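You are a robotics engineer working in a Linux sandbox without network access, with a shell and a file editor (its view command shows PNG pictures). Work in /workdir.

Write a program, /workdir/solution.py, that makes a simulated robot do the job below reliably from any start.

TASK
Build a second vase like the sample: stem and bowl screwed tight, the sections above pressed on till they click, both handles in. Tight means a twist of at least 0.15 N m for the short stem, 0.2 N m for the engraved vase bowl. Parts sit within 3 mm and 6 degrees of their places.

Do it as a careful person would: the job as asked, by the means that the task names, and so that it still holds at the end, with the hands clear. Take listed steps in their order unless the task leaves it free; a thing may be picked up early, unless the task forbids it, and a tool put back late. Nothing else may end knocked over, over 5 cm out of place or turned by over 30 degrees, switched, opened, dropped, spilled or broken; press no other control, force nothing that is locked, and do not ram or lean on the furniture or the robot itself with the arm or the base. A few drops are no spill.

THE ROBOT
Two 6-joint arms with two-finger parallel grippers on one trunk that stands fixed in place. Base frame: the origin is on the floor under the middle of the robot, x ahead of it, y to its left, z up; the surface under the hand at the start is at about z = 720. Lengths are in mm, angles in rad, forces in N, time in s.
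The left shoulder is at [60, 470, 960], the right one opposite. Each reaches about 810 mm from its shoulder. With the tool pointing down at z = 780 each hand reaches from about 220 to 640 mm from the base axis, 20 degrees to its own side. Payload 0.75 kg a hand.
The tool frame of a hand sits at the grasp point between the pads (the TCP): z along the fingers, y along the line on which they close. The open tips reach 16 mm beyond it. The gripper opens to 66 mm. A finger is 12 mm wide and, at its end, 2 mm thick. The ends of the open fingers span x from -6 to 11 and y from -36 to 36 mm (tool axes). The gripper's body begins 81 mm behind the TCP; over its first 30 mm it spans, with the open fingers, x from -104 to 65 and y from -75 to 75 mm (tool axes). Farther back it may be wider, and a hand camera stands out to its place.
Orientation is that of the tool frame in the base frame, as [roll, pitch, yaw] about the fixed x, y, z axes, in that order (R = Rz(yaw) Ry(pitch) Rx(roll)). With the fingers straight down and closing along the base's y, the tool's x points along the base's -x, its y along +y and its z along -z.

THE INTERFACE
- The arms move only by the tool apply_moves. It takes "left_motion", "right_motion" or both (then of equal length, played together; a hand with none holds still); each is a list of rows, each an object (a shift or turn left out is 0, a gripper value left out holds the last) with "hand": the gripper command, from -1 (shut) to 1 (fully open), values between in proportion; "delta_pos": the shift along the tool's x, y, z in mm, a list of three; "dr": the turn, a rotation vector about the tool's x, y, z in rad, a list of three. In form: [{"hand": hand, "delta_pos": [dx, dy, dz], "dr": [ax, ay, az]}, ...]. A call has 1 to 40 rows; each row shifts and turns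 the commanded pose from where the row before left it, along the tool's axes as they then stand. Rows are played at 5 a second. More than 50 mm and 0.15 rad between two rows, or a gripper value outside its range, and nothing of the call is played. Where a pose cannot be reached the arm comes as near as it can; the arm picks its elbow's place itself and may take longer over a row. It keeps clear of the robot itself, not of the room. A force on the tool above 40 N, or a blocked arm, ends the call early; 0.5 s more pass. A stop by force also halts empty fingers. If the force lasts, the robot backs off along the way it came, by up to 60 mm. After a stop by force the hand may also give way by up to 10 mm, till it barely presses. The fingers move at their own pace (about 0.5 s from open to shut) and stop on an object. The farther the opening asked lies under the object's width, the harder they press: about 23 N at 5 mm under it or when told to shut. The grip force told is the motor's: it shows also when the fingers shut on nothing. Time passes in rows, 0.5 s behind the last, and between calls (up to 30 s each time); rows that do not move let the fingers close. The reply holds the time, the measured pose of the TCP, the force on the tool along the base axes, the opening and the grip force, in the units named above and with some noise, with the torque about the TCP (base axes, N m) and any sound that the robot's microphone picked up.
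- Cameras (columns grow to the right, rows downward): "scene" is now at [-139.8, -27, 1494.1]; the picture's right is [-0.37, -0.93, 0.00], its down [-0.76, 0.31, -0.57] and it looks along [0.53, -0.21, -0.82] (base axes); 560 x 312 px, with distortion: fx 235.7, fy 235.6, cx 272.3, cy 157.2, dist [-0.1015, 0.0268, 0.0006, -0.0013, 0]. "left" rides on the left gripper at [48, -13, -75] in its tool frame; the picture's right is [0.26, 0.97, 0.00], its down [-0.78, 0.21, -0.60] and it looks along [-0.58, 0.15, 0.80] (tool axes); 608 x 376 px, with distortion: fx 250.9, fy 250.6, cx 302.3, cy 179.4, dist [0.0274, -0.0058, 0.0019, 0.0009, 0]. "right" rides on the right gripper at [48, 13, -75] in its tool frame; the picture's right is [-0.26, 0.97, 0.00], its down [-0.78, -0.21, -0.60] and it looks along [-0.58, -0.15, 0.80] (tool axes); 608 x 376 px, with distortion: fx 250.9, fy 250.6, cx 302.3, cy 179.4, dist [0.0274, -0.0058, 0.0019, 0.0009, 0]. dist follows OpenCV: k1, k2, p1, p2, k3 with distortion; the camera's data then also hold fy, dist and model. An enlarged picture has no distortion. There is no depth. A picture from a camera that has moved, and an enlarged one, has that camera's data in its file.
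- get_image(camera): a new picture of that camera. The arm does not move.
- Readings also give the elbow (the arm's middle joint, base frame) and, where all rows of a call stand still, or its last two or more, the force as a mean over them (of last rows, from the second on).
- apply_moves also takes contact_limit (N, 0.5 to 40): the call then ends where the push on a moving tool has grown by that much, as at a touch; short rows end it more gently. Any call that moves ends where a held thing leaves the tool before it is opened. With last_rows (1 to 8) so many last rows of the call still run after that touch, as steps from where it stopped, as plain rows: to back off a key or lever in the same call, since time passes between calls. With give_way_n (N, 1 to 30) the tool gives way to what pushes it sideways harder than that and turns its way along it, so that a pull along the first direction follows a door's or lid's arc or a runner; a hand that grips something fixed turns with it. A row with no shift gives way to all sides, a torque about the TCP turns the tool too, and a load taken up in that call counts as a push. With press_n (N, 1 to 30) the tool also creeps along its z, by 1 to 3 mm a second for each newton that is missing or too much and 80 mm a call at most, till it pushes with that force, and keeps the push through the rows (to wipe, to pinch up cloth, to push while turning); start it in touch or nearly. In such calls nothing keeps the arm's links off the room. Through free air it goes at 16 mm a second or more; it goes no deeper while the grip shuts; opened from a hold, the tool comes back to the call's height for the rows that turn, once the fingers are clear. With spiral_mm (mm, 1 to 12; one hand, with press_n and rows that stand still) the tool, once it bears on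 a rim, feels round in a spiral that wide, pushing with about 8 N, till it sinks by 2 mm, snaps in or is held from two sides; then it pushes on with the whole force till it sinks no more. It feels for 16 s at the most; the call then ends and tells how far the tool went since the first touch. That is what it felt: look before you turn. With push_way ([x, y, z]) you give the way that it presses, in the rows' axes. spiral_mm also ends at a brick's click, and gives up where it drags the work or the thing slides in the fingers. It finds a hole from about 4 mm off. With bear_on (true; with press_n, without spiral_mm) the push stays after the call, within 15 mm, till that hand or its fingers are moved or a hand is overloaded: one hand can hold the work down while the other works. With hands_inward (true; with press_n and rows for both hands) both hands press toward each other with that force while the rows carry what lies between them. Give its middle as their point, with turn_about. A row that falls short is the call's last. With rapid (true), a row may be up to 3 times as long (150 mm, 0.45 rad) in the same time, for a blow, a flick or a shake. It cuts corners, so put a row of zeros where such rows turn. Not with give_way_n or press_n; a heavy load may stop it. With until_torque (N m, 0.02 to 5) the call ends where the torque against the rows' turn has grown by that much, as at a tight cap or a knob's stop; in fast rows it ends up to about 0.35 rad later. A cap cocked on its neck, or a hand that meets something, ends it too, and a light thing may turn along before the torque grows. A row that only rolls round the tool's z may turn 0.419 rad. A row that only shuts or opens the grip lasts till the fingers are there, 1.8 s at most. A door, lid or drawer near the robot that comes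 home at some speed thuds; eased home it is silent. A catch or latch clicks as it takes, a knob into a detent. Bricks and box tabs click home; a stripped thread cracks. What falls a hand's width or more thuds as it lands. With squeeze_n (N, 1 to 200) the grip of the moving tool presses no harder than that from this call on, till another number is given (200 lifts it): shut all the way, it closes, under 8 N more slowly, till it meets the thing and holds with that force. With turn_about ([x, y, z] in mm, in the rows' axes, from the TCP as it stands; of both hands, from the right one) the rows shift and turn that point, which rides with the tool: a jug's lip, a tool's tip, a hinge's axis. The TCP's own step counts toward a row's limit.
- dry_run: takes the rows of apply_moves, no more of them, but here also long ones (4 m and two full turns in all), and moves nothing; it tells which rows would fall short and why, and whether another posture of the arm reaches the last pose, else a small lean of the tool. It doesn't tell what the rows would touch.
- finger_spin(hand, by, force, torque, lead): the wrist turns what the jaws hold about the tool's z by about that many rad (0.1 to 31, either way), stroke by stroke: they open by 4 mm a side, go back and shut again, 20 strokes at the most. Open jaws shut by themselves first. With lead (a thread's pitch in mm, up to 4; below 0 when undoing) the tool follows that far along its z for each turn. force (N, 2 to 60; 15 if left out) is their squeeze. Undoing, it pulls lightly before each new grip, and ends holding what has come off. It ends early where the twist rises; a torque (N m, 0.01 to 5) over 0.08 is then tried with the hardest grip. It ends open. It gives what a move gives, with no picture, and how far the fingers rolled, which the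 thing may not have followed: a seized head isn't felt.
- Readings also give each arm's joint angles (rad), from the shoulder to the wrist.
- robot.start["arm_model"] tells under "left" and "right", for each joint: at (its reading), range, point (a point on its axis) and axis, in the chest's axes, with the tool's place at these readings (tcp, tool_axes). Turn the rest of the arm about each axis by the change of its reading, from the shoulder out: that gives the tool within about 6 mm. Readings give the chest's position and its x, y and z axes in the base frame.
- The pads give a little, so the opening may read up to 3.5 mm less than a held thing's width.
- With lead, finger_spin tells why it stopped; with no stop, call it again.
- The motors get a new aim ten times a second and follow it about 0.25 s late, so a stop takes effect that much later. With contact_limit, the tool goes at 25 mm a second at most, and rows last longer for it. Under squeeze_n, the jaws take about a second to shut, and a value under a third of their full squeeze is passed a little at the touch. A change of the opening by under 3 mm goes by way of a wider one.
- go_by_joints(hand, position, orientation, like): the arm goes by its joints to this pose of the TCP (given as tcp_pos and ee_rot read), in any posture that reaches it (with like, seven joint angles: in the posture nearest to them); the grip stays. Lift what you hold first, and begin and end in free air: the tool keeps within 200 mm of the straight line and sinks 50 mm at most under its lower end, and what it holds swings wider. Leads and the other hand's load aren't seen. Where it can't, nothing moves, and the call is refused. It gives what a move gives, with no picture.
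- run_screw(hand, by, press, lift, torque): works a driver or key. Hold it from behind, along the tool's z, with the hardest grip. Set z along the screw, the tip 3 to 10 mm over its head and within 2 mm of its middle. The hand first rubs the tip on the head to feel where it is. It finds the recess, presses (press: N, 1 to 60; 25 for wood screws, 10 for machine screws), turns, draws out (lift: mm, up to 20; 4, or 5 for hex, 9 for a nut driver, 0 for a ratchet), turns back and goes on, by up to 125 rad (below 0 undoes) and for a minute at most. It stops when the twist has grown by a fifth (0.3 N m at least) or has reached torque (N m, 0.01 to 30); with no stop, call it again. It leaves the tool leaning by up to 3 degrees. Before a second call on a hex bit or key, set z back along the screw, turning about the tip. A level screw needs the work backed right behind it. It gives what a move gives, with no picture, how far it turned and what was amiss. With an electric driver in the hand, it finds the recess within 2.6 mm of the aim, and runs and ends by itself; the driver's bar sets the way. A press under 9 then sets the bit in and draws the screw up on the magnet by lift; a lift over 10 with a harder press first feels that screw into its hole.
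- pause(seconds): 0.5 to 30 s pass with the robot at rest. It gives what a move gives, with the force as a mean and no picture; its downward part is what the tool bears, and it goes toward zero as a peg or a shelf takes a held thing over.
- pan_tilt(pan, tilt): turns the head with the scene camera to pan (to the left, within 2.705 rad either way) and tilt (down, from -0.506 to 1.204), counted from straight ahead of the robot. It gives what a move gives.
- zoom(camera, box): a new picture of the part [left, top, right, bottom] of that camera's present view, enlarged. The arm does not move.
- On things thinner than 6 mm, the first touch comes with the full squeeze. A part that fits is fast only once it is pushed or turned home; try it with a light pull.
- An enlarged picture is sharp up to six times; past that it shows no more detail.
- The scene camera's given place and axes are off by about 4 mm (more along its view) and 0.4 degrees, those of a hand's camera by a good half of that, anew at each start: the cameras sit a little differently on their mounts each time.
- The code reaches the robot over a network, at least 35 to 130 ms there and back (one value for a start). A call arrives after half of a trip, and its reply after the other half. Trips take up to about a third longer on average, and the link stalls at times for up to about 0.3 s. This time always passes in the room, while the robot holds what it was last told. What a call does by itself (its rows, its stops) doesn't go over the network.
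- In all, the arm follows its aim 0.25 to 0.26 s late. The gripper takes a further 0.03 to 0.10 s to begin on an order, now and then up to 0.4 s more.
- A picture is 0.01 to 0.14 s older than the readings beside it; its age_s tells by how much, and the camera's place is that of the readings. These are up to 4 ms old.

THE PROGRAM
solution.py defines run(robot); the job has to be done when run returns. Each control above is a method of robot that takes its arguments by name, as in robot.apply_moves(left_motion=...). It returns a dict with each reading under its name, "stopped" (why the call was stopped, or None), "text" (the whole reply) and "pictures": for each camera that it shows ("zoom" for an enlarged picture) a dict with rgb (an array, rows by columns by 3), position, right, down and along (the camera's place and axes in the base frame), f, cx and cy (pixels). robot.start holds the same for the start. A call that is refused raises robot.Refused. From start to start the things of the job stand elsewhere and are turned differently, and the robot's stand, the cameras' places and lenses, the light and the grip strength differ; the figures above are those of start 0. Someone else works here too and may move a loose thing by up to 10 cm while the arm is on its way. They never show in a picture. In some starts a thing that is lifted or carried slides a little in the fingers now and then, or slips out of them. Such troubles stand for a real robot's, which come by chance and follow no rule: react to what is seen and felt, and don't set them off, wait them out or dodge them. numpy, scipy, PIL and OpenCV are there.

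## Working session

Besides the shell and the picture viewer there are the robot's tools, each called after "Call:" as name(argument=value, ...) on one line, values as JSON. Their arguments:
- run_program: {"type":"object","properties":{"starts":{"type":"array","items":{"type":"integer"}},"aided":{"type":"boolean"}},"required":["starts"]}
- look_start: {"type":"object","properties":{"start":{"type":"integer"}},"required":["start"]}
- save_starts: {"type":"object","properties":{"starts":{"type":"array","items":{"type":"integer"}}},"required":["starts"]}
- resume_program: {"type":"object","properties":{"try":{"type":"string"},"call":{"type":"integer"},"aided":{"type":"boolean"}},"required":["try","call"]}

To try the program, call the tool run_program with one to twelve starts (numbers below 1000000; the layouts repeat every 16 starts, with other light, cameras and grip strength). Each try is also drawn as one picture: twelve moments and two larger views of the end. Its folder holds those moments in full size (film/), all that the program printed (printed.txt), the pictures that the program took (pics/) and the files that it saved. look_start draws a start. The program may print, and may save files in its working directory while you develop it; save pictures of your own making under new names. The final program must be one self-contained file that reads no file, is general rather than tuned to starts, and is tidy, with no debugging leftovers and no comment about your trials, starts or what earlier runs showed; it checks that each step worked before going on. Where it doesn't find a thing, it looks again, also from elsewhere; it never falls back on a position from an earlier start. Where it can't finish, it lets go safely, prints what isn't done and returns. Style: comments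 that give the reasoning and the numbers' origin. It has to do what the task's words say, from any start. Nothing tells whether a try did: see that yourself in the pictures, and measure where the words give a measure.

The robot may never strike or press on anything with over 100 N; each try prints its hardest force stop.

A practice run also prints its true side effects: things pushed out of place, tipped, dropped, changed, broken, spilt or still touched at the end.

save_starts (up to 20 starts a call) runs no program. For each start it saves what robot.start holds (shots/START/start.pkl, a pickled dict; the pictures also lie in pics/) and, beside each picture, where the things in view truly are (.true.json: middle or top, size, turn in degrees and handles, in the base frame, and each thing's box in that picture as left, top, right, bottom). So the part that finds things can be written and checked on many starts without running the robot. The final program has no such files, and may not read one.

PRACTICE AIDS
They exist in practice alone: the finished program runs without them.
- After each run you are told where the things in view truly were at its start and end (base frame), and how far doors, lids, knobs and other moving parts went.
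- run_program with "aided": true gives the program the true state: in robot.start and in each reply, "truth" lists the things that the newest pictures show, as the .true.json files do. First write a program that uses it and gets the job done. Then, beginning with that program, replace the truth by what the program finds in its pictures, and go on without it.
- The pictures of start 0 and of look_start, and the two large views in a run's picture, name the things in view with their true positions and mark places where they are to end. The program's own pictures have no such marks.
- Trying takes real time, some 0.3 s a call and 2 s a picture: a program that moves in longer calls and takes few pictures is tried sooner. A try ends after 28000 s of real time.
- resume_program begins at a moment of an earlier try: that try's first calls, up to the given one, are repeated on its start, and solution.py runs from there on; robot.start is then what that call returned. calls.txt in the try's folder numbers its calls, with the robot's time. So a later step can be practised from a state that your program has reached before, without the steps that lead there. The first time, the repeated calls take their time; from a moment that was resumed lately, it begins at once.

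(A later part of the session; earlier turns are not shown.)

```bash
cd /workdir; cat src/e_arm.py
```

```text
# ---------------------------------------------------------------- arms

JOINTS = [0, 1, 3, 4, 5, 6]     # the third of the seven readings is no joint
OPEN = 66.0
# A joint comes to rest at its command + SAG - PLAY after rising and at + SAG + PLAY after
# falling (rad; friction and gravity, measured with steps in free air). Every move refines both.
SAG = 0.001 * vec(0, 18, 9, -0.5, 0.5, 0)
PLAY = 0.001 * vec(5.5, 12.5, 7.5, 2.5, 2.5, 5.5)
SCATTER = 0.001 * vec(1.3, 1.5, 2.2, 2.5, 3.5, 3.0)     # of that rest, from move to move
STIFFNESS = 1000 * vec(43, 265, 227, 10, 37, 10.4)     # N mm per rad that a joint is held off its command
# Balls (centre in the tool frame, radius) that cover the hand: rail, housing, camera, wrist.
HAND_BALLS = np.array([(0, y, -106, 33) for y in (-52, -18, 18, 52)] + [
    (-78, 0, -108, 35), (-42, 0, -122, 25), (51, 0, -79, 25), (0, 0, -152, 35), (0, 0, -200, 42)], float)
# The same for one finger, with y counted outward from its pad.
FINGER_BALLS = np.array([(3.5, 1, 11, 7), (2, 4, -1, 10), (-6, 9, -14, 10), (8, 9, -14, 10), (-9, 13, -30, 13), (9, 13, -30, 13),
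                         (-9, 17, -54, 18), (17, 17, -52, 18)], float)
PAD, TIP = 3.5, 16.0            # the middle of the pads (tool x) and their tips (tool z)
SWEEP = vec(550, 550, 450, 200, 200, 110)       # how far each joint moves the hand, in mm per rad


class Trouble(Exception):
    """A step that went wrong."""


class Chain:
    """The kinematics of one arm, from the robot's own model."""

    def __init__(self, start, hand):
        model = start['arm_model'][hand]
        chest = frame(start['chest position'], Rotation.from_matrix(np.transpose(start['chest axes'])).as_matrix())
        self.at, self.range = np.array(model['at'])[JOINTS], np.array(model['range'])[JOINTS]
        self.points = apply(chest, np.array(model['point'])[JOINTS])
        self.axes = unit(np.array(model['axis'])[JOINTS] @ chest[:3, :3].T)
        self.tool = chest @ frame(model['tcp'], Rotation.from_matrix(np.transpose(model['tool_axes'])).as_matrix())
        self.shoulder = self.points[1]
        self.upper, self.fore = norm(self.points[2] - self.points[1]), norm(self.points[4] - self.points[2])
        self.wrist = norm(self.tool[:3, 3] - self.points[4])

    def links(self, q):
        """The tool's pose and each joint's point and axis, for one posture or a stack of them."""
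        q = np.asarray(q)
        turns = Rotation.from_rotvec(((q - self.at)[..., None] * self.axes).reshape(-1, 3)).as_matrix().reshape(*q.shape, 3, 3)
        R, t = np.broadcast_to(np.eye(3), q.shape[:-1] + (3, 3)), np.zeros(q.shape[:-1] + (3,))
        points, axes = np.empty(q.shape + (3,)), np.empty(q.shape + (3,))
        for i in range(6):
            points[..., i, :], axes[..., i, :] = R @ self.points[i] + t, R @ self.axes[i]
            R = R @ turns[..., i, :, :]
            t = points[..., i, :] - R @ self.points[i]
        T = np.zeros(q.shape[:-1] + (4, 4))
        T[..., :3, :3], T[..., :3, 3], T[..., 3, 3] = R, t, 1
        return T @ self.tool, points, axes

    def pose(self, q):
        return self.links(q)[0]

    def jacobian(self, q, point=None):
        T, points, axes = self.links(q)
        arms = (T[..., None, :3, 3] if point is None else point) - points
        return T, np.swapaxes(np.concatenate([np.cross(axes, arms), axes], -1), -1, -2)

    def solve(self, poses, guesses):
        """The postures for a stack of poses, by Newton's method; NaN where it fails."""
        q, scale = np.array(guesses, float), vec(1, 1, 1, 200, 200, 200)
        busy = np.flatnonzero(np.isfinite(q).all(1))
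        for _ in range(16):
            if len(busy) == 0:
                break
            now, J = self.jacobian(q[busy])
            error, J = difference(poses[busy], now) * scale, J * scale[:, None]
            step = np.linalg.solve(J.swapaxes(1, 2) @ J + 1e-3 * np.eye(6), J.swapaxes(1, 2) @ error[..., None])[..., 0]
            q[busy] += step * 0.5 / np.maximum(np.abs(step).max(1, keepdims=True), 0.5)
            busy = busy[np.abs(error).max(1) > 0.1]
        q[busy] = np.nan
        return q

    def guess(self, poses):
        """Elbow-up postures near a stack of poses; NaN beyond the arm's length."""
        wrist = poses[:, :3, 3] - self.wrist * poses[:, :3, 2] - self.shoulder
        stretch = np.linalg.norm(wrist, axis=1) / (self.upper + self.fore)
        half = np.arccos(np.minimum(stretch, 1))
        slope = np.arctan2(np.hypot(wrist[:, 0], wrist[:, 1]), wrist[:, 2])
        crank = 0.197       # the elbow sits 60 mm ahead of the 300 mm upper arm
        pitch = np.arctan2(np.sum(poses[:, :2, 2] * unit(wrist[:, :2]), 1), poses[:, 2, 2]) % (2 * math.pi)
        q = np.c_[heading(wrist) * self.axes[0][2], slope - half - crank, 2 * half + crank, 0 * half, pitch - slope - half, 0 * half]
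        across = np.einsum('nij,ni->nj', self.pose(q)[:, :3, :3], poses[:, :3, 0])
        q[:, 5] = heading(across) * np.sign(self.axes[5] @ self.tool[:3, 2])
        return np.where(stretch[:, None] < 0.997, q, np.nan)


def distance(balls, posts):
    """From each ball (centre, radius) to the nearest of the posts (x, y, radius, top); below 0 inside."""
    posts = np.reshape(posts, (-1, 4))
    side = np.hypot(balls[..., 0:1] - posts[:, 0], balls[..., 1:2] - posts[:, 1]) - posts[:, 2]
    above = balls[..., 2:3] - posts[:, 3]
    return np.where((side > 0) & (above > 0), np.hypot(side, above), np.maximum(side, above)).min(-1) - balls[..., 3]


class Arm:
    """One arm: its calibration, and moves that allow for its soft, sticky joints."""

    def __init__(self, cell, hand):
        self.cell, self.hand = cell, hand
        start = cell.robot.start
        self.chain = Chain(start, hand)
        self.offsets, self.base = np.zeros(6), np.zeros(3)      # true = read + offsets, then shifted by base
        self.sightings = []
        self.friction = np.c_[SAG, PLAY]
        self.doubt = np.array([np.diag([sag, 0.2 * play]) ** 2 for sag, play in zip(0.001 + 0.25 * np.abs(SAG), PLAY)])
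        self.held, self.hold, self.width = None, None, 0.0      # the Thing in the fingers, its pose in the tool frame, the gap
        self.way = None                                         # in which the big joints last went while settling
        self.take(start)
        self.aim, self.command = self.q.copy(), self.chain.pose(self.q)
        self.mount = self.first_mount = inverse(self.command) @ View(start['pictures'][hand]).pose

    def take(self, reply):
        def value(name):
            return reply[f'{self.hand}_{name}']
        read = frame(value('tcp_pos'), Rotation.from_euler('xyz', value('ee_rot')).as_matrix())
        # Joints are read in steps of 0.1 degree, the TCP to 0.1 mm: together they tell more than either.
        q = np.array(value('joint angles'))[JOINTS]
        T, J = self.chain.jacobian(q)
        weight = vec(0.15, 0.15, 0.15, 0.002, 0.002, 0.002) ** -2.0
        self.q = q + np.linalg.solve(J.T @ (J * weight[:, None]) + np.eye(6) / 0.0006 ** 2, J.T @ (weight * difference(read, T)))
        self.gap, self.force, self.torque = value('finger_gap'), np.array(value('wrist_force')), np.array(value('ft_torque'))
        if self.held is not None:
            self.held.pose = self.tool @ self.hold

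    # -- where the tool truly is

    def tool_at(self, q):
        return frame(self.base) @ self.chain.pose(np.asarray(q) + self.offsets)

    @property
    def tool(self):
        return self.tool_at(self.q)

    def postures(self, poses, near=None, loosely=False):
        """The joint readings that put the tool truly at the poses; NaN if out of reach or near a singular posture.

        Plans keep a reserve, which the corrections on the spot (loosely) may use up.
        """
        stack = frame(-self.base) @ np.reshape(poses, (-1, 4, 4))
        q = self.chain.solve(stack, self.chain.guess(stack) if near is None else [near + self.offsets] * len(stack)) - self.offsets
        reserve = 0.04 if loosely else 0.14
        low = np.maximum(self.chain.range[:, 0], [-3.1, -3.1, 0.22 + reserve, -1.6, 0.16, -3.1]) + reserve
        high = np.minimum(self.chain.range[:, 1], [3.1, 3.1, 2.7, 1.6, 3.1, 3.1]) - reserve
        return np.where(((q > low) & (q < high)).all(1, keepdims=True), q, np.nan).reshape(*np.shape(poses)[:-2], 6)

    def reach(self, poses, near=None):
        """The postures for poses that the arm is about to take."""
        q = self.postures(poses, near, loosely=True)
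        if np.isnan(q).any():
            raise Trouble(f'the {self.hand} arm cannot reach its place')
        return q

    def learn(self):
        """Fits joint offsets, base and mount to the sightings: (posture, the hand camera's true pose, its covariance)."""
        prior = np.diag(vec(0.02, 0.02, 0.03, 0.06, 0.06, 0.08, 6, 6, 4, 0.5, 0.5, 0.4, 0.003, 0.003, 0.003) ** -2.0)
        x = np.r_[self.offsets, self.base, difference(self.mount, self.first_mount)]
        for _ in range(4):
            normal, right = prior.copy(), -prior @ x
            for q, seen, cov in self.sightings:
                tool = self.chain.pose(q + x[:6])
                expected = tool @ twist(x[9:], self.first_mount[:3, 3]) @ self.first_mount
                J = np.c_[self.chain.jacobian(q + x[:6], expected[:3, 3])[1], np.eye(6)[:, :3], np.kron(np.eye(2), tool[:3, :3])]
                error = difference(seen, shifted(expected, x[6:9]))
                weight = np.linalg.inv(2 * cov + spread(0.7, 0.002))
                weight /= max(1.0, error @ weight @ error / 20) if len(self.sightings) > 2 else 1.0
                normal += J.T @ weight @ J
                right += J.T @ weight @ error
            x = x + np.linalg.solve(normal, right)
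        self.offsets, self.base = x[:6], x[6:9]
        self.mount = twist(x[9:], self.first_mount[:3, 3]) @ self.first_mount

    # -- keeping clear

    def balls(self, q, gap=None):
        """Balls (..., n, centre and radius) that cover the fingers, the hand, what it holds and the forearm."""
        gap = self.gap if gap is None else gap
        balls = [(FINGER_BALLS + [0, gap / 2, 0, 0]) * [1, side, 1, 1] for side in (1, -1)] + [HAND_BALLS]
        if self.held is not None:
            balls += [np.c_[apply(self.hold @ place, shape.balls[:, :3]), shape.balls[:, 3]] for shape, place in self.held.pieces]
        balls = np.vstack(balls)
        T, points, _ = self.chain.links(np.asarray(q) + self.offsets)
        part = vec(0.2, 0.36, 0.55, 0.78, 1.0)[:, None]
        centres = np.concatenate([balls[:, :3] @ np.swapaxes(T[..., :3, :3], -1, -2) + T[..., None, :3, 3],
                                  points[..., 4:5, :] * (1 - part) + points[..., 2:3, :] * part], -2) + self.base
        radii = np.broadcast_to(np.r_[balls[:, 3], 52, 50, 35, 35, 50][:, None], centres.shape[:-1] + (1,))
        return np.concatenate([centres, radii], -1)

    def room(self, q, posts, gap=None, low=False):
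        """The least distance to the posts and to the cell's floor; if `low`, only the hand's body keeps off the table."""
        balls = self.balls(q, gap)
        bottoms, first = balls[..., 2] - balls[..., 3], 2 * len(FINGER_BALLS)
        height = bottoms[..., first:first + len(HAND_BALLS)] - TABLE - 6 if low else bottoms - self.cell.floor
        return np.minimum(distance(balls, posts).min(-1), height.min(-1))

    def apart(self, q, others):
        """The least distance to the other arm in its postures, less 15 mm for the doubt in both."""
        own, far = self.balls(q)[..., None, :], self.other.balls(others, OPEN).reshape(-1, 4)
        return (np.linalg.norm(own[..., :3] - far[:, :3], axis=-1) - own[..., 3] - far[:, 3]).min((-1, -2)) - 15

    def clearance(self, q, posts):
        return np.minimum(self.room(q, posts), self.apart(q, self.other.q))

    @property
    def other(self):
        return self.cell.arms['left' if self.hand == 'right' else 'right']

    def between(self, a, b, step=12.0):
        """Postures from a (left out) to b, straight in the joints and about `step` mm apart."""
        sweep = np.abs(b - a) @ SWEEP
        count = int(0.7 * sweep / step) + 1
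        return a + (b - a) * (np.arange(1, count + 1) / count)[:, None]

    def route(self, goal, posts):
        """Postures that lead to the goal, well clear of everything; None if there is no way."""
        ends = self.clearance(np.array([self.q, goal]), posts)

        def free(a, b, margin):
            path = self.between(a, b, 20.0)
            # Near its two ends a route may be as close to things as those ends are.
            away = [np.abs(path - end) @ SWEEP for end in (self.q, goal)]
            need = np.minimum(margin, np.minimum(ends[0] - 2 + 0.12 * away[0], ends[1] - 2 + 0.12 * away[1]))
            return (self.clearance(path, posts) > need).all()

        random = np.random.default_rng(0)
        for margin in (35.0, 22.0):
            if free(self.q, goal, margin):
                return [goal]
            vias = []
            for _ in range(260):
                # Vias lie round the direct way, mostly raised or drawn in toward the shoulder.
                via = self.q + (goal - self.q) * np.clip(random.uniform(-0.3, 1.3) + random.normal(0, 0.3, 6), 0, 1)
                via += random.uniform(0, 1) * (vec(0, -0.5, 0.3, 0, 0.1, 0) + random.normal(0, 1, 6) * vec(0.2, 0.3, 0.4, 0, 0.3, 0.3))
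                if (via > self.chain.range[:, 0] + 0.1).all() and (via < self.chain.range[:, 1] - 0.1).all() \
                        and via[4] > 0.3 and 0.4 < via[2] < 2.6 and self.tool_at(via)[2, 2] < -0.6:
                    vias.append(via)
            vias.sort(key=lambda v: norm(v - self.q) + norm(v - goal))
            first, last = [], []
            for via in vias:
                if self.clearance(via, posts) < margin:
                    continue
                leaves, arrives = free(self.q, via, margin), free(via, goal, margin)
                if leaves and arrives:
                    return [via, goal]
                if leaves or arrives:
                    (first if leaves else last).append(via)
            for a, b in sorted(((a, b) for a in first[:14] for b in last[:14]), key=lambda pair: norm(pair[0] - pair[1])):
                if free(a, b, margin):
                    return [a, b, goal]
        return None

    # -- moving

    def play(self, poses, opening=None, **options):
        """Plays commanded poses as rows. The robot rounds rows to 0.1 mm and 0.01 degree, so they are rounded here."""
        rows = []
        for k, T in enumerate(poses):
            D = inverse(self.command) @ T
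            shift, turn = D[:3, 3].round(1), np.radians(np.degrees(rotvec(D[:3, :3])).round(2))
            self.command = self.command @ frame(shift, rot(turn))
            rows.append({'delta_pos': shift.tolist(), 'dr': turn.tolist()})
            if (len(poses) - 1 - k) % 4 == 0:
                aim = self.chain.solve(self.command[None], [self.aim])[0]
                self.aim = np.where(np.isnan(aim), self.aim, aim)
        if opening is not None:
            rows[0]['hand'] = float(np.clip(2 * opening / OPEN - 1, -1, 1))
        for i in range(0, len(rows), 40):
            reply = self.cell.call('apply_moves', **{self.hand + '_motion': rows[i:i + 40]}, **options)
            lost = self.held is not None and self.gap < 0.6 * self.width
            if lost:
                self.held = None
            if reply['stopped'] or 'short by' in reply['text']:
                self.resync()
                raise Trouble(f"the {self.hand} arm stopped: {reply['stopped'] or 'out of reach'}")
            if lost:
                raise Trouble(f'the {self.hand} hand lost its load')

    def shift(self, by, step=2.0):
        """Shifts the tool without turning the command: such rows scatter by 0.3 mm, rows that turn by 1 mm."""
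        joints = np.linalg.solve(self.chain.jacobian(self.q + self.offsets)[1], np.r_[by, 0, 0, 0])
        by, count = self.chain.jacobian(self.q)[1][:3] @ joints, int(norm(by) / step) + 1
        self.play([shifted(self.command, by * k / count) for k in range(1, count + 1)])

    def send(self, aims, **options):
        """Plays commanded postures, split where a row would be too long."""
        poses, self.way = [self.command], None
        for before, aim in zip([self.aim] + list(aims), aims):
            D = inverse(poses[-1]) @ self.chain.pose(aim)
            count = int(max(norm(D[:3, 3]) / 42, norm(rotvec(D[:3, :3])) / 0.135)) + 1
            poses += list(self.chain.pose(before + (aim - before) * (np.arange(1, count + 1) / count)[:, None]))
        self.play(poses[1:], **options)

    def follow(self, path, **options):
        """Takes the joints along a path of readings; each command leads its joint by the friction."""
        path = np.vstack([self.q, path])
        sag, play = self.friction.T
        slack, aims, run = np.clip(self.q - self.aim, sag - play, sag + play), [], np.zeros(6)
        for before, q in zip(path, path[1:]):
            way = np.sign(q - before) * (np.abs(q - before) > 1e-4)
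            run = np.where(way * run < 0, 0, run) + way * np.abs(q - before)
            wanted = np.where(way != 0, sag - way * play, slack)
            if np.abs(wanted - slack).max() > 0.008:    # take up the play first, so that all joints start together
                aims.append(before - wanted)
            slack = wanted
            aims.append(q - slack)
        self.send(aims + aims[-1:], **options)
        self.note_friction(run, norm((path[-1] - path[0])[1:3]))

    def note_friction(self, run, distance):
        """A Kalman step for sag and play of each joint that has just run one way."""
        self.doubt[:, 0, 0] += (0.6 * SAG * distance) ** 2 + 0.0004 ** 2
        for joint in np.flatnonzero(np.abs(run) > 0.005):
            row, doubt = vec(1, -np.sign(run[joint])), self.doubt[joint]
            gain = doubt @ row / (row @ doubt @ row + SCATTER[joint] ** 2)
            surprise = self.q[joint] - self.aim[joint] - row @ self.friction[joint]
            self.friction[joint] += gain * np.clip(surprise, -0.012, 0.012)
            self.doubt[joint] -= np.outer(gain, row @ doubt)

    def resync(self):
        """Sets the command anew where the arm stands: no reading tells it after a call that ended early."""
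        T = self.chain.pose(self.q - self.friction[:, 0])
        position, angles = T[:3, 3].round(1), Rotation.from_matrix(T[:3, :3]).as_euler('xyz').round(3)
        self.command = frame(position, Rotation.from_euler('xyz', angles).as_matrix())
        self.aim, self.way = self.q - self.friction[:, 0], None
        with contextlib.suppress(self.cell.robot.Refused):
            self.cell.call('go_by_joints', hand=self.hand, position=position.tolist(), orientation=angles.tolist(),
                           like=np.insert(self.q, 2, 0).tolist())

    def travel(self, goal, posts, **options):
        """Goes round the posts to a posture. False if there is no way."""
        route = self.route(goal, posts)
        if route is None:
            return False
        path = [self.q]
        for via in route:
            leg = self.between(path[-1], via, 22.0 if self.held is not None else 34.0)
            ease = np.linspace(0, 1, len(leg) + 3)[1:]
            path += list(path[-1] + (via - path[-1]) * (0.5 * ease + 0.5 * np.sin(ease * math.pi / 2) ** 2)[:, None])
        self.follow(path[1:], **options)
        return True

    def glide(self, T, step=8.0, **options):
        """Goes straight to the pose T, by about `step` mm a row."""
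        start = self.tool
        way = difference(T, start)
        count = int(max(norm(way[:3]), 150 * norm(way[3:])) / step) + 1
        self.follow(self.reach([twist(way * k / count, start[:3, 3]) @ start for k in range(1, count + 1)], self.q), **options)

    def rise(self, by, step=8.0):
        self.glide(shifted(self.tool, UP * by), step)

    def settle(self, T, point=(0, 0, 0), within=0.6):
        """Brings a point of the tool (tool frame) over its place at the pose T, ready to go on straight down.

        The joints come in from the side on which they will go on, so that no play is left to take up.
        """
        q = self.reach(T, self.q)
        J = self.chain.jacobian(q + self.offsets)[1]
        joints = np.linalg.inv(J)[:3, :3]       # of the three big joints, per mm of shift
        way = np.sign(joints @ -UP) * [0, 1, 1] + [1, 0, 0]
        if self.way is not None and self.creep(apply(T, point), point, within, joints):
            return
        for size in (1.0, 1.5, 2.1, 2.1):       # a longer run-up leaves more room to steer
            lead = way * vec(0.005, 0.007 * size, 0.014 * size)
            lead = np.r_[lead, np.linalg.solve(J[3:, 3:], -J[3:, :3] @ lead)]
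            self.follow([q - (1 + 0.7 / size) * lead, q - lead])
            self.way = way.copy()
            if self.creep(apply(T, point), point, within, joints):
                return

    def creep(self, goal, point, within, joints):
        """Takes the point to the goal in small steps, give or take 2 mm of height. False if the arm has to back up.

        Each step slips by about 0.5 mm more or less than told. Shoulder and elbow only go on the way they came,
        which costs height; the first joint may turn back through its play.
        """
        for _ in range(10):
            error = goal - apply(self.tool, point)
            if error[2] > 1.2:
                return False
            if norm(error[:2]) < within and error[2] > -2.5:
                return True
            part = 0.8 if norm(error) < 4 else 0.55
            aside = part * error * [1, 1, 0]
            sink = max(*(-(joints @ aside) / (joints @ -UP))[1:], -part * error[2] - 1.2 * (part == 0.8))
            if sink + error[2] > 1.2 or norm(aside) > 6:
                return False
            turn = (joints @ aside)[0]
            if turn * self.way[0] < -0.0005:
                self.way[0] *= -1
                aside += np.linalg.solve(joints, vec(self.way[0] * 1.7 * self.friction[0, 1], 0, 0))
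            self.shift(aside - UP * sink, 4.0)
        return False

    def lower(self, by, stride, steer=0.0):
        """Shifts straight down from a settled pose, `stride` mm to a call, and checks that nothing is in the way.

        steer: the slope with which it may make up for a sideways drift.
        """
        start, force, told = self.tool[:3, 3], self.force[2], 0.0
        for _ in range(int(by / stride) + 3):
            gone = start - self.tool[:3, 3]
            step, aside = min(stride, 0.9 * (by - gone[2])), 0.8 * gone * [1, 1, 0]
            if step < 0.55:
                return
            told += step
            self.shift(unit(aside) * min(norm(aside), steer * step) - UP * step, stride / 4)
            sunk = start[2] - self.tool[2, 3]       # it lags by up to 4 mm in free air; each mm more takes about 2 N
            if told - sunk > 9 or told - sunk > 3.5 and self.force[2] > force + 5 and by - sunk > 2:
                raise Trouble(f'something is in the way of the {self.hand} hand')

    def touch_down(self):
        """Shifts down till the hand lags 3 mm behind, which takes about 6 N: its load stands."""
        start = self.tool[2, 3]
        for k in range(1, 8):
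            self.shift(-UP * 2.5)
            if 2.5 * k - (start - self.tool[2, 3]) > 3:
                return
        raise Trouble(f'the {self.hand} hand does not meet the table')

    def close_on(self, thing, width):
        """Shuts the fingers on a thing and checks that they stopped at its width."""
        self.play([self.command] * 4, 0)
        if not 0.6 * width < self.gap < width + 4.5:
            raise Trouble(f'the fingers stopped at {self.gap:.0f} mm instead of {width:.0f}')
        self.held, self.width = thing, self.gap
        self.carry(thing.pose)

    def carry(self, pose):
        """Notes the pose at which the load is now."""
        self.held.pose, self.hold = pose, inverse(self.tool) @ pose

    def let_go(self, opening):
        self.held = None
        self.play([self.command] * 4, min(opening, OPEN))

    def press(self, force, rows=2):
        """Presses down with what the hand holds, by commanding the soft joints beyond where they stand.

        Friction swallows about 5 N of the force.
        """
        J = self.chain.jacobian(self.q + self.offsets, self.held.place - self.base)[1]
        aim = self.q - self.friction[:, 0] - J[2] * force / STIFFNESS
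        self.send([self.aim + (aim - self.aim) * min(k / rows, 1) for k in range(1, rows + 2)])

    def roll(self, angle):
        count = int(abs(angle) / 0.4) + 1
        self.play([self.command @ frame(R=rot([0, 0, angle * k / count])) for k in range(1, count + 1)])

    def orbit(self, angle, sink=0.0):
        """Turns the hand about the line between the middles of its pads, while it sinks by so many mm."""
        count = int(abs(angle) / 0.14) + 1
        self.play([shifted(self.command @ twist(vec(0, 0, 0, 0, 0, angle * k / count), vec(PAD, 0, 0)), -UP * sink * k / count)
                   for k in range(1, count + 1)])
```

```bash
cd /workdir; cat src/f_cell.py src/g_plan.py
```

```text
# ---------------------------------------------------------------- the cell

WALL = 1e5      # a post this wide is a straight wall


class Cell:
    """The robot with its cameras, and what is known of the things on the table."""

    def __init__(self, robot):
        self.robot, self.arms, self.heard = robot, {}, ''
        self.lenses = {name: View(picture) for name, picture in robot.start['pictures'].items()}
        self.greys = {}                 # the table's colour in each camera
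        self.head_error = np.eye(4)     # takes the head camera's told pose to its true one
        self.things = {}                # name: Thing. The new vase is the foot with more and more pieces.
        self.missing = dict(KIT)        # name: pieces, of what has yet to be found
        self.vacated = []               # posts of parts that have been taken away: there is table
        self.random = np.random.default_rng(0)
        self.whim = 0.0                 # chance added to costs after a failure, so that another way is tried
        for hand in ('left', 'right'):
            self.arms[hand] = Arm(self, hand)
        self.left, self.right = self.arms.values()

    def call(self, name, **options):
        reply = getattr(self.robot, name)(**options)
        if 'left_tcp_pos' in reply:
            for arm in self.arms.values():
                arm.take(reply)
        self.heard += ''.join(line for line in reply['text'].splitlines() if 'heard' in line)
        return reply

    def look(self, camera, at=None, span=30.0):
        """A picture; with `at`, enlarged so that it reaches about `span` mm above and below that point."""
        lens, arm = self.lenses[camera], self.arms.get(camera)
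        if arm is not None:
            lens.pose = arm.tool @ arm.mount
        if at is None:
            picture = self.call('get_image', camera=camera)['pictures'][camera]
        else:
            half = np.clip(span * lens.scale(at) / lens.size[1], 1 / 12, 1 / 2) * lens.size
            middle = np.clip(lens.project(at), half, lens.size - half)
            corners = [int(round(v)) for v in (*(middle - half), *(middle + half))]
            picture = self.call('zoom', camera=camera, box=corners)['pictures']['zoom']
        if camera not in self.greys:    # each camera's first picture shows mostly table at its top
            self.greys[camera] = np.median(np.float32(picture['rgb'])[:120].reshape(-1, 3), axis=0)
        view = View(picture, None, self.greys[camera])
        view.pose = lens.pose = self.head_error @ view.pose if arm is None else lens.pose
        if arm is not None:
            view.fingers = [Body(fingers(arm.gap), inverse(arm.mount))]
        return view

    # -- what stands where

    def standing(self, *but):
        return [thing for name, thing in self.things.items()
                if name not in but and all(thing is not arm.held for arm in self.arms.values())]

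    def scenery(self, *but):
        return [body for thing in self.standing(*but) for body in thing.bodies(drawn=False)]

    def posts(self, *but):
        """What the arms keep clear of: the things, the robot's plate, and the unknown tools behind the kit."""
        back = max((thing.place[0] for thing in self.things.values()), default=WALL) + 170
        return [(PLATE_EDGE - WALL, 0, WALL, PLATE_TOP), (back + WALL, 0, WALL, TABLE + 150)] + [
            post for thing in self.standing(*but) for post in thing.posts()]

    @property
    def floor(self):
        """Hands stay above low clutter, and above anything that has not been found."""
        return TABLE + max([30] + [place[2, 3] + shape.height for pieces in self.missing.values() for shape, place in pieces])

    def in_reach(self, P):
        return P[0] > PLATE_EDGE and min(norm((P - arm.chain.shoulder)[:2]) for arm in self.arms.values()) < 780

    # -- going places

    def park(self, arm):
        """Takes the arm up and to its own side, out of the head's view of the table."""
        side = np.sign(arm.chain.shoulder[1])
        q = arm.reach(facing([280, 500 * side, 1080], 0.13 * side, 0.1))
        return np.abs(q - arm.q).max() < 0.05 or arm.travel(q, self.posts())

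    def go(self, arm, T, then=(), **options):
        """Takes the tool to the pose T. The other arm gives way if it stands there or at the poses that follow."""
        postures = arm.reach([T, *then])
        if arm.apart(postures, arm.other.q).min() < 10 or not arm.travel(postures[0], self.posts(), **options):
            if not (self.park(arm.other) and arm.travel(postures[0], self.posts(), **options)):
                raise Trouble(f'the {arm.hand} arm finds no way')

    def visit(self, arm, targets, turn=None, lean=None):
        """Takes the hand to where its camera sees the most of some points on the table. False if there is no such place."""
        choices, posts, plate = [], self.posts(), [Body(PLATE, np.eye(4))]
        for _ in range(90):
            P = self.random.choice(targets) + self.random.normal(0, 90, 3)
            P[2] = self.floor + self.random.uniform(100, 190)
            T = facing(P, heading(P - arm.chain.shoulder), self.random.uniform(-0.2, 0.7) if lean is None else lean,
                       self.random.uniform(-2.5, 2.5) if turn is None else turn)
            q = arm.postures(T)
            if q[2] < 2.4 and arm.clearance(q, posts) > 45:
                eye = apply(T, arm.mount[:3, 3])
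                seen = (unit(targets - eye) @ T[:3, :3] @ unit(vec(-0.4, 0, 0.9)) > 0.92) & ~hidden(targets, eye, plate)
                choices.append((np.sum(seen / np.linalg.norm(targets - eye, axis=1)), q))
        choices.sort(key=lambda choice: -choice[0])
        return any(worth > 0 and arm.travel(q, posts) for worth, q in choices[:3])

    def watch(self, arm, P, busy):
        """Puts the arm's camera where it sees P from the side, clear of the other arm's postures `busy`."""
        posts, scenery = self.posts(), self.scenery('foot') + [Body(PLATE, np.eye(4))]
        ray = unit(vec(-0.42, 0.1 * np.sign(arm.chain.shoulder[1]), 0.9))     # passes between the open fingers
        points = P + np.array([(x, y, z) for x, y in ((15, 0), (-15, 0), (0, 15), (0, -15)) for z in (-15, 0, 15)])

        def cost(q):
            if np.isnan(q[0]) or arm.room(q, posts, OPEN) < 15 or arm.apart(q, busy) < 25:
                return math.inf
            T = arm.tool_at(q)
            eye = apply(T, arm.mount[:3, 3])
            askew = norm(swing(P - eye, T[:3, :3] @ ray))
            return norm(P - eye) / 100 + 2 * abs(unit(eye - P)[2] - 0.15) + 4 * hidden(points, eye, scenery).mean() + 15 * askew ** 2

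        choices = []
        for aside, slope, far in itertools.product((0, -0.2, 0.2, -0.4, 0.4), (0.15, 0.3, 0.45, 0.6), (240, 270, 300, 340, 390)):
            T = facing([0, 0, 0], heading(P - arm.chain.shoulder) + aside, math.pi / 2 - slope - 0.44)
            q = arm.postures(shifted(T, P - apply(T, arm.mount[:3, 3] + far * ray)))
            choices.append((cost(q) + 0.5 * abs(aside), q))
        choices.sort(key=lambda choice: choice[0])
        if choices[0][0] < math.inf and cost(arm.q) < choices[0][0] + 0.5:
            return True
        return any(price < math.inf and arm.apart(q, arm.other.q) > 10 and arm.travel(q, posts, opening=OPEN)
                   for price, q in choices[:6])

    # -- finding things

    def overview(self):
        """Enlarged pictures from the head, of all the table that the arms can reach."""
        for arm in self.arms.values():
            self.park(arm)
        return [self.look('scene', vec(x, y, TABLE + 20), 150) for y in (380, 60, -260) for x in (330, 560)]

    def seek(self, views):
        """Looks for the missing things in some views. True if nothing that matters is missing any more."""
        for name, thing in search(views, self.missing, self.standing(), self.in_reach).items():
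            self.things[name] = thing
            del self.missing[name]
        return set(self.missing) <= {'sign'}

    def confirm(self, name, views):
        """Fits a thing anew in the view that shows it best. If it is not there, it is missing from now on."""
        thing, others = self.things[name], self.scenery(name)
        thing.stand(TABLE)
        view = best_view(views, thing, others)
        slide_onto(view, thing, others, 9)
        if pin_down(view, thing, others) < 0.5 * enough(thing):
            self.missing[name] = self.things.pop(name).pieces
        return name in self.things

    def tour(self, views):
        """Looks for what is missing with the hands' cameras, first where the given views could not see."""
        points = np.array([(x, y, TABLE + 10) for x in range(200, 760, 40) for y in range(-480, 680, 40)], float)
        points = points[[self.in_reach(P) for P in points]]
        seen = np.any([view.shows(points) & ~hidden(points, view.eye, self.scenery() + view.screens) for view in views], axis=0)
        middle = np.mean([thing.place for thing in self.things.values()] or points, axis=0)
        points = points[np.argsort(np.linalg.norm(points - middle, axis=1) - 400 * ~seen)]
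        for _ in range(16):
            arm = min(self.arms.values(), key=lambda a: norm(points[0] - a.chain.shoulder))
            near = np.linalg.norm(points - points[0], axis=1) < 70
            self.park(arm.other)
            if self.visit(arm, points[near]):
                view = self.look(arm.hand)
                if self.seek([view]):
                    return
                near = view.shows(points, 40) & (view.depth(points) < 330) & ~hidden(points, view.eye, self.scenery() + view.screens)
            points = points[1:][~near[1:]]
            if len(points) == 0:
                break
        raise Trouble('cannot find: ' + ', '.join(self.missing))

    def review(self):
        """Checks from the head that everything stands where it is thought to, and finds what doesn't."""
        views = self.overview()
        for name, thing in list(self.things.items()):
            others = self.scenery(name)
            if thing in self.standing() and exposure(best_view(views, thing, others), thing, others)[1] > 0.8:
                self.confirm(name, views)
        if not self.seek(views):
            self.tour(views)

    def survey(self):
        """Finds everything, and where the hands and their cameras truly are."""
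        for arm in self.arms.values():
            arm.resync()
        self.call('pan_tilt', pan=0.05, tilt=0.9)
        self.lenses['scene'] = View(self.call('get_image', camera='scene')['pictures']['scene'])
        views = self.overview()
        self.seek(views)
        if len(self.things) < 4:
            raise Trouble('the head does not see the kit')
        views += self.calibrate(views)
        if not self.seek(views):
            self.tour(views)

    # -- calibration

    def find_mount(self, arm, view):
        """The camera's place on the hand, from where it sees the open fingers."""
        view.pose, view.fingers = arm.first_mount, []
        # Here the world is the tool frame; the plate of the base frame lies far outside the picture.
        fit([(view, Mover(view.eye, 2.5, 0.003))], [Body(fingers(arm.gap), np.eye(4))], (5, 4, 3, 2, 1.5, 1, 0.7))
        arm.mount = arm.first_mount = view.pose
        view.pose, view.fingers = arm.tool @ arm.mount, [Body(fingers(arm.gap), inverse(arm.mount))]

    def resect(self, view, reaches):
        """Fits a camera's pose to the things. Returns its covariance, or None if too few edges agree."""
        camera = Mover(view.eye, 10, 0.05)
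        counts = fit([(view, camera)], [body for thing in self.standing() for body in thing.bodies()], reaches)
        return camera.cov if share(counts) > 0.4 and counts[:, 1].sum() > 80 else None

    def sight(self, arm, view):
        """Finds the hand camera's true pose in a view; the readings may be off by several degrees."""
        bodies, expected, best = [body for thing in self.standing() for body in thing.bodies()], view.pose, (-1, None)
        for roll in np.radians(np.arange(-8, 9, 2) if not arm.sightings else (-2, 0, 2)):
            view.pose = expected @ frame(R=rot([0, 0, roll]))
            shift, score = best_shift(view, bodies, bodies, 39 if len(arm.sightings) < 3 else 19)
            if score > best[0]:
                best = score, view.pose @ frame(R=rot([shift[1] / 280, -shift[0] / 280, 0]))
        view.pose = best[1]
        return self.resect(view, (10, 7, 5, 3, 2, 1.5))

    def calibrate(self, overview):
        """Sights the things from postures that differ in every joint, then fits things and cameras together."""
        places, shots = np.array([thing.place + 10 * UP for thing in self.standing('sign')]), []
        for arm in self.arms.values():
            for k, (turn, lean) in enumerate(((0, 0.1), (1.2, 0.0), (-1.2, 0.3), (0, 0.5), (0.6, -0.1), (-0.6, 0.1)) * 2):
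                if len(arm.sightings) < 6 and self.visit(arm, places, turn, lean):
                    view = self.look(arm.hand)
                    if not arm.sightings:
                        self.find_mount(arm, view)
                    cov = self.sight(arm, view)
                    if cov is not None:
                        shots.append((arm, arm.q, view))
                        arm.sightings.append((arm.q, view.pose, cov))
                        arm.learn()
            if len(arm.sightings) < 3:
                raise Trouble(f'the {arm.hand} camera does not recognise the kit')
            self.park(arm)
        head = Mover(overview[0].eye, 6, 0.01)
        movers = {thing: Mover(thing.middle, (8, 8, 0.01), (0, 0, 0.1)) for thing in self.standing()}
        fit([(view, head) for view in overview] + [(view, Mover(view.eye, 10, 0.05)) for _, _, view in shots],
            [body for thing, mover in movers.items() for body in thing.bodies(mover)], (3, 2, 1.2))
        self.head_error = head.motion
        for thing, mover in movers.items():
            thing.pose = mover.motion @ thing.pose
        for arm in self.arms.values():
            refitted = [(q, view, self.resect(view, (1.2,))) for whose, q, view in shots if whose is arm]
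            arm.sightings = [(q, view.pose, cov) for q, view, cov in refitted if cov is not None]
            arm.learn()
        return [view for _, _, view in shots]


# ---------------------------------------------------------------- choosing grasps and places

# Where the pads meet each part: height on the part, distance behind the fingertips, the gap they then
# read and the opening to come with. They hold the widest ring, the foot by its stud, a handle by its top.
Grip = collections.namedtuple('Grip', 'height depth gap opening')
GRIPS = {'foot': Grip(32, 6, 7.0, 36), 'bead': Grip(5.5, 2, 35.3, 56), 'stem': Grip(15, 4.5, 26.7, 50),
         'bowl': Grip(45, 5, 56.6, OPEN), 'band': Grip(8, 4, 58.0, OPEN), 'shoulder': Grip(7, 3.5, 57.4, OPEN),
         'collar': Grip(7.5, 3.5, 30.7, 52), 'neck': Grip(14, 4, 22.9, 46), 'knop': Grip(12, 5, 28.8, 52),
         'mouth': Grip(44, 7, 52.1, OPEN), 'handle': Grip(77.5, 6.5, 7.3, 32), 'block': Grip(16, 6, 49.0, OPEN)}
PARTS = {**SHAPES, 'handle': HANDLE, 'block': BLOCK}
Grasp = collections.namedtuple('Grasp', 'cost arm tool balls')      # tool: its pose in the part's frame
AWKWARD = 2.5       # the cost from which another way is looked for


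def pinch(name, towards, lean):
    """The tool's pose in a part's frame when the middles of the pads meet it. The fingers close level."""
    grip = GRIPS[name]
    return facing([6 if name == 'handle' else 0, 0, grip.height], towards, lean) @ frame([-PAD, 0, grip.depth - TIP])


def holds(name):
    """The costs and the poses of all ways to hold a part."""
    if name == 'handle':    # leaning so that the hand will clear the vase's mouth
        ways = [(3 * abs(lean - 0.52), math.pi, lean) for lean in (0.42, 0.52, 0.65, 0.8)]
    else:
        free = {'shoulder': 0.55, 'block': 0.1}.get(name, math.pi)      # off the lugs; flat on the block's sides
        ways = [(2 * abs(lean) + 0.3 * (lean < 0), towards, lean) for towards in np.arange(36) * math.pi / 18
                if abs(wrap(towards, math.pi)) < free for lean in (0, 0.15, 0.3, 0.45, 0.6, 0.72, -0.2, -0.4, -0.6)]
    return np.array([way[0] for way in ways]), np.array([pinch(name, *way[1:]) for way in ways])


def approach(name, T):
    """The tool's poses, on a new axis before the last two: at a grip, over the part, and back from there for a look."""
    over = shifted(T, UP * (PARTS[name].height - GRIPS[name].height + GRIPS[name].depth + 5))
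    return np.stack([T, over, over @ frame([0, 0, -78 if name == 'block' else -32])], -3)


def all_round(T, count=24, cost=0.0):
    return [(cost, T @ frame(R=rot(UP * 2 * math.pi * k / count))) for k in range(count)]


def crowding(room):
    """The cost of coming close to something. The balls are 3 to 8 mm bigger than the hand."""
    return np.where(room > 1, np.maximum(14 - room, 0) / 5, math.inf)


def strain(arm, name, poses, posts):
    """The costs of series of tool poses (close to things, nearly stretched, wrist turned far), and their postures."""
    q = arm.postures(poses)
    able = np.isfinite(q).all((1, 2))
    costs = np.full(len(q), math.inf)
    if able.any():
        costs[able] = crowding(arm.room(q[able], posts, GRIPS[name].opening, low=True).min(1)) \
            + 3 * np.maximum(0.8 - q[able, :, 2].min(1), 0) + np.abs(q[able, 0]) @ vec(0, 0, 0, 0.5, 0, 0.15)
    return costs, q


class Planner(Cell):
    """Chooses the arm, the grasp and the place for each move."""

    @property
    def vase(self):
        return self.things['foot']

    def piece(self, name):
        """A section's pose in the vase's frame; None if it isn't on yet."""
        return next((place for shape, place in self.vase.pieces if shape is SHAPES[name]), None)

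    def grasps(self, name, pose, posts):
        """The ways in which either arm can take a part that stands at a pose, the easiest first."""
        prices, poses = holds(name)
        found = []
        for arm in [self.right] if name == 'handle' else self.arms.values():
            costs, q = strain(arm, name, approach(name, pose @ poses), posts)
            costs += prices + self.whim * self.random.random(len(costs))
            able = costs < math.inf
            if able.any():
                found += map(Grasp, costs[able], itertools.repeat(arm), poses[able], arm.balls(q[able], GRIPS[name].opening))
        return sorted(found, key=lambda grasp: grasp.cost)

    def best_goal(self, name, arm, tool, goals):
        """Of the goals (cost, pose of the part), the easiest one to reach with a grasp: its cost and pose."""
        tools = np.array([goal for _, goal in goals]) @ tool
        posts = self.posts(name, 'foot') if goals[0][1][2, 3] > TABLE + 10 else self.posts(name)
        costs, _ = strain(arm, name, np.stack([tools, shifted(tools, UP * 45)], 1), posts)
        costs += [cost for cost, _ in goals] + self.whim * self.random.random(len(costs))
        return costs.min(), goals[costs.argmin()][1]

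    def easiest(self, name, posts):
        """The cost of the easiest grasp on a part, as it stands among some posts."""
        return min((grasp.cost for grasp in self.grasps(name, self.things[name].pose, posts)), default=math.inf)

    def plan(self, name, grasps, goals):
        """The easiest of the grasps that also reaches one of the goals, with the cost of both."""
        best, tried = Grasp(math.inf, None, None, None), collections.Counter()
        for grasp in grasps if goals else []:
            kind = grasp.arm, round(grasp.tool[2, 0], 2)        # grasps of the same lean reach much the same goals
            tried[kind] += 1
            if grasp.cost < best.cost and tried[kind] <= 2:
                cost = grasp.cost + self.best_goal(name, grasp.arm, grasp.tool, goals)[0]
                best = grasp._replace(cost=cost) if cost < best.cost else best
        return best

    def seats(self, name):
        """The poses in which a section may sit on the vase, each with a cost."""
        seat = self.vase.pose @ frame(UP * SEATS[name])
        if name == 'shoulder':      # best with a lug toward the arm that brings the handles
            seat = seat @ frame(R=rot(UP * (heading(self.right.chain.shoulder - self.vase.place) - heading(seat[:3, 0]))))
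            return [(2 * abs(wrap(k * math.pi / 12, math.pi)), T) for k, (_, T) in enumerate(all_round(seat))]
        if name == 'mouth':         # on the sample a petal points along the lugs
            return all_round(seat @ frame(R=self.piece('shoulder')[:3, :3]), 8)
        return all_round(seat)

    @staticmethod
    def tower(site, name):
        """The posts of the vase when a section's turn comes. It wanders by a centimetre while it is screwed."""
        count = ORDER.index(name)
        posts = Thing(KIT['sample'][:count], frame(site)).posts()
        return [(x, y, radius + 10, top) for x, y, radius, top in posts]

    def free_places(self, name, room, posts):
        """Places for a thing with some mm of room to the posts; among the kit, where the table is known to be."""
        known = np.array([post for thing in self.things.values() for post in thing.posts()] + self.vacated)
        radius = PARTS[name].radius
        front, back = max((known[:, 0] - known[:, 2]).min() + radius + 15, PLATE_EDGE + 95), known[:, 0].max()
        right, left = known[:, 1].min() + radius, known[:, 1].max() + 60
        places = np.array([(x, y, TABLE) for x in np.arange(front, max(back, front + 1), 12) for y in np.arange(right, left, 12)])
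        return places[distance(np.c_[places, np.full(len(places), radius)], posts) > room]

    def resting_places(self, name, reserved=()):
        """Poses on the table, with costs, from which a thing is easily taken: parts by the left hand, handles by the right.

        reserved: posts that will be there later.
        """
        thing, posts = self.things[name], self.posts(name) + list(reserved)
        places = self.free_places(name, 22, posts)
        costs = np.linalg.norm(places - thing.place, axis=1) / 500
        if len(places) == 0:
            return []
        if name == 'block':
            poses = np.array([frame(P, thing.pose[:3, :3]) for P in places])
            for _, place in thing.pieces[1:]:
                costs += strain(self.right, 'handle', approach('handle', poses @ place @ pinch('handle', math.pi, 0.52)), posts)[0]
            return [(costs[k], poses[k]) for k in np.argsort(costs)[:60] if costs[k] < math.inf]
        poses = np.array([frame(P, rot(UP * heading(P - self.left.chain.shoulder))) for P in places])
        costs += np.min([2 * lean + strain(self.left, name, approach(name, poses @ pinch(name, 0, lean)), posts)[0]
                         for lean in (0, 0.3)], axis=0)
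        # Both the easiest places and the easy ones nearest to the right arm, which may have to bring it.
        nearest = costs + np.linalg.norm(places - self.right.chain.shoulder, axis=1) / 40
        chosen = set(np.argsort(costs)[:6]) | set(np.argsort(nearest)[:30:3])
        return [goal for k in chosen if costs[k] < math.inf for goal in all_round(poses[k], 12, costs[k])]

    def on_site(self, name, places):
        """Whether a loose part would have to make way for the foot at each of the places."""
        return np.linalg.norm((places - self.things[name].place)[..., :2], axis=-1) < SHAPES['foot'].radius + SHAPES[name].radius + 16

    def choose_site(self):
        """Where to build: in easy reach of both arms, and so that the growing vase stands in the way of few parts."""
        foot, places = self.vase, self.free_places('foot', 16, self.posts(*ORDER))
        places = np.vstack([foot.place, places])
        to_left, to_right = (np.linalg.norm((places - arm.chain.shoulder)[:, :2], axis=1) for arm in self.arms.values())
        # Beyond 490 mm the left hand can't stand upright over the mouth, beyond 675 the right can't bring a handle.
        costs = (np.maximum(to_left - 450, 0) + np.maximum(to_right - 630, 0) + 20 * np.maximum(to_left - 485, 0)
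                 + 20 * np.maximum(to_right - 670, 0)) / 40 + self.whim * self.random.random(len(places))
        costs += np.maximum(PLATE_EDGE + 115 - places[:, 0], 0) / 25      # the vase wanders, and the table ends near the plate
        costs[0] -= 1.0
        # The left hand has to swing all round while it screws.
        costs += crowding(distance(np.c_[places + UP * 165, 90 + 0 * costs], self.posts(*ORDER)) + 14) * 3
        order = np.argsort(costs)[:120]
        for count, name in enumerate(ORDER[1:], 1):
            grasps = self.grasps(name, self.things[name].pose, self.posts(*ORDER[:count + 1]))[:200:2]
            prices, balls = np.array([grasp.cost for grasp in grasps]), np.array([grasp.balls for grasp in grasps])
            for k in order:
                if self.on_site(name, places[k]):
                    costs[k] += 1.5 * AWKWARD
                elif grasps:
                    extra = np.min(prices + crowding(distance(balls, self.tower(places[k], name)).min((1, 2)))) - prices[0]
                    costs[k] += min(extra, AWKWARD)     # at worst the part is set aside first
        return places[order[np.argmin(costs[order])]]
```

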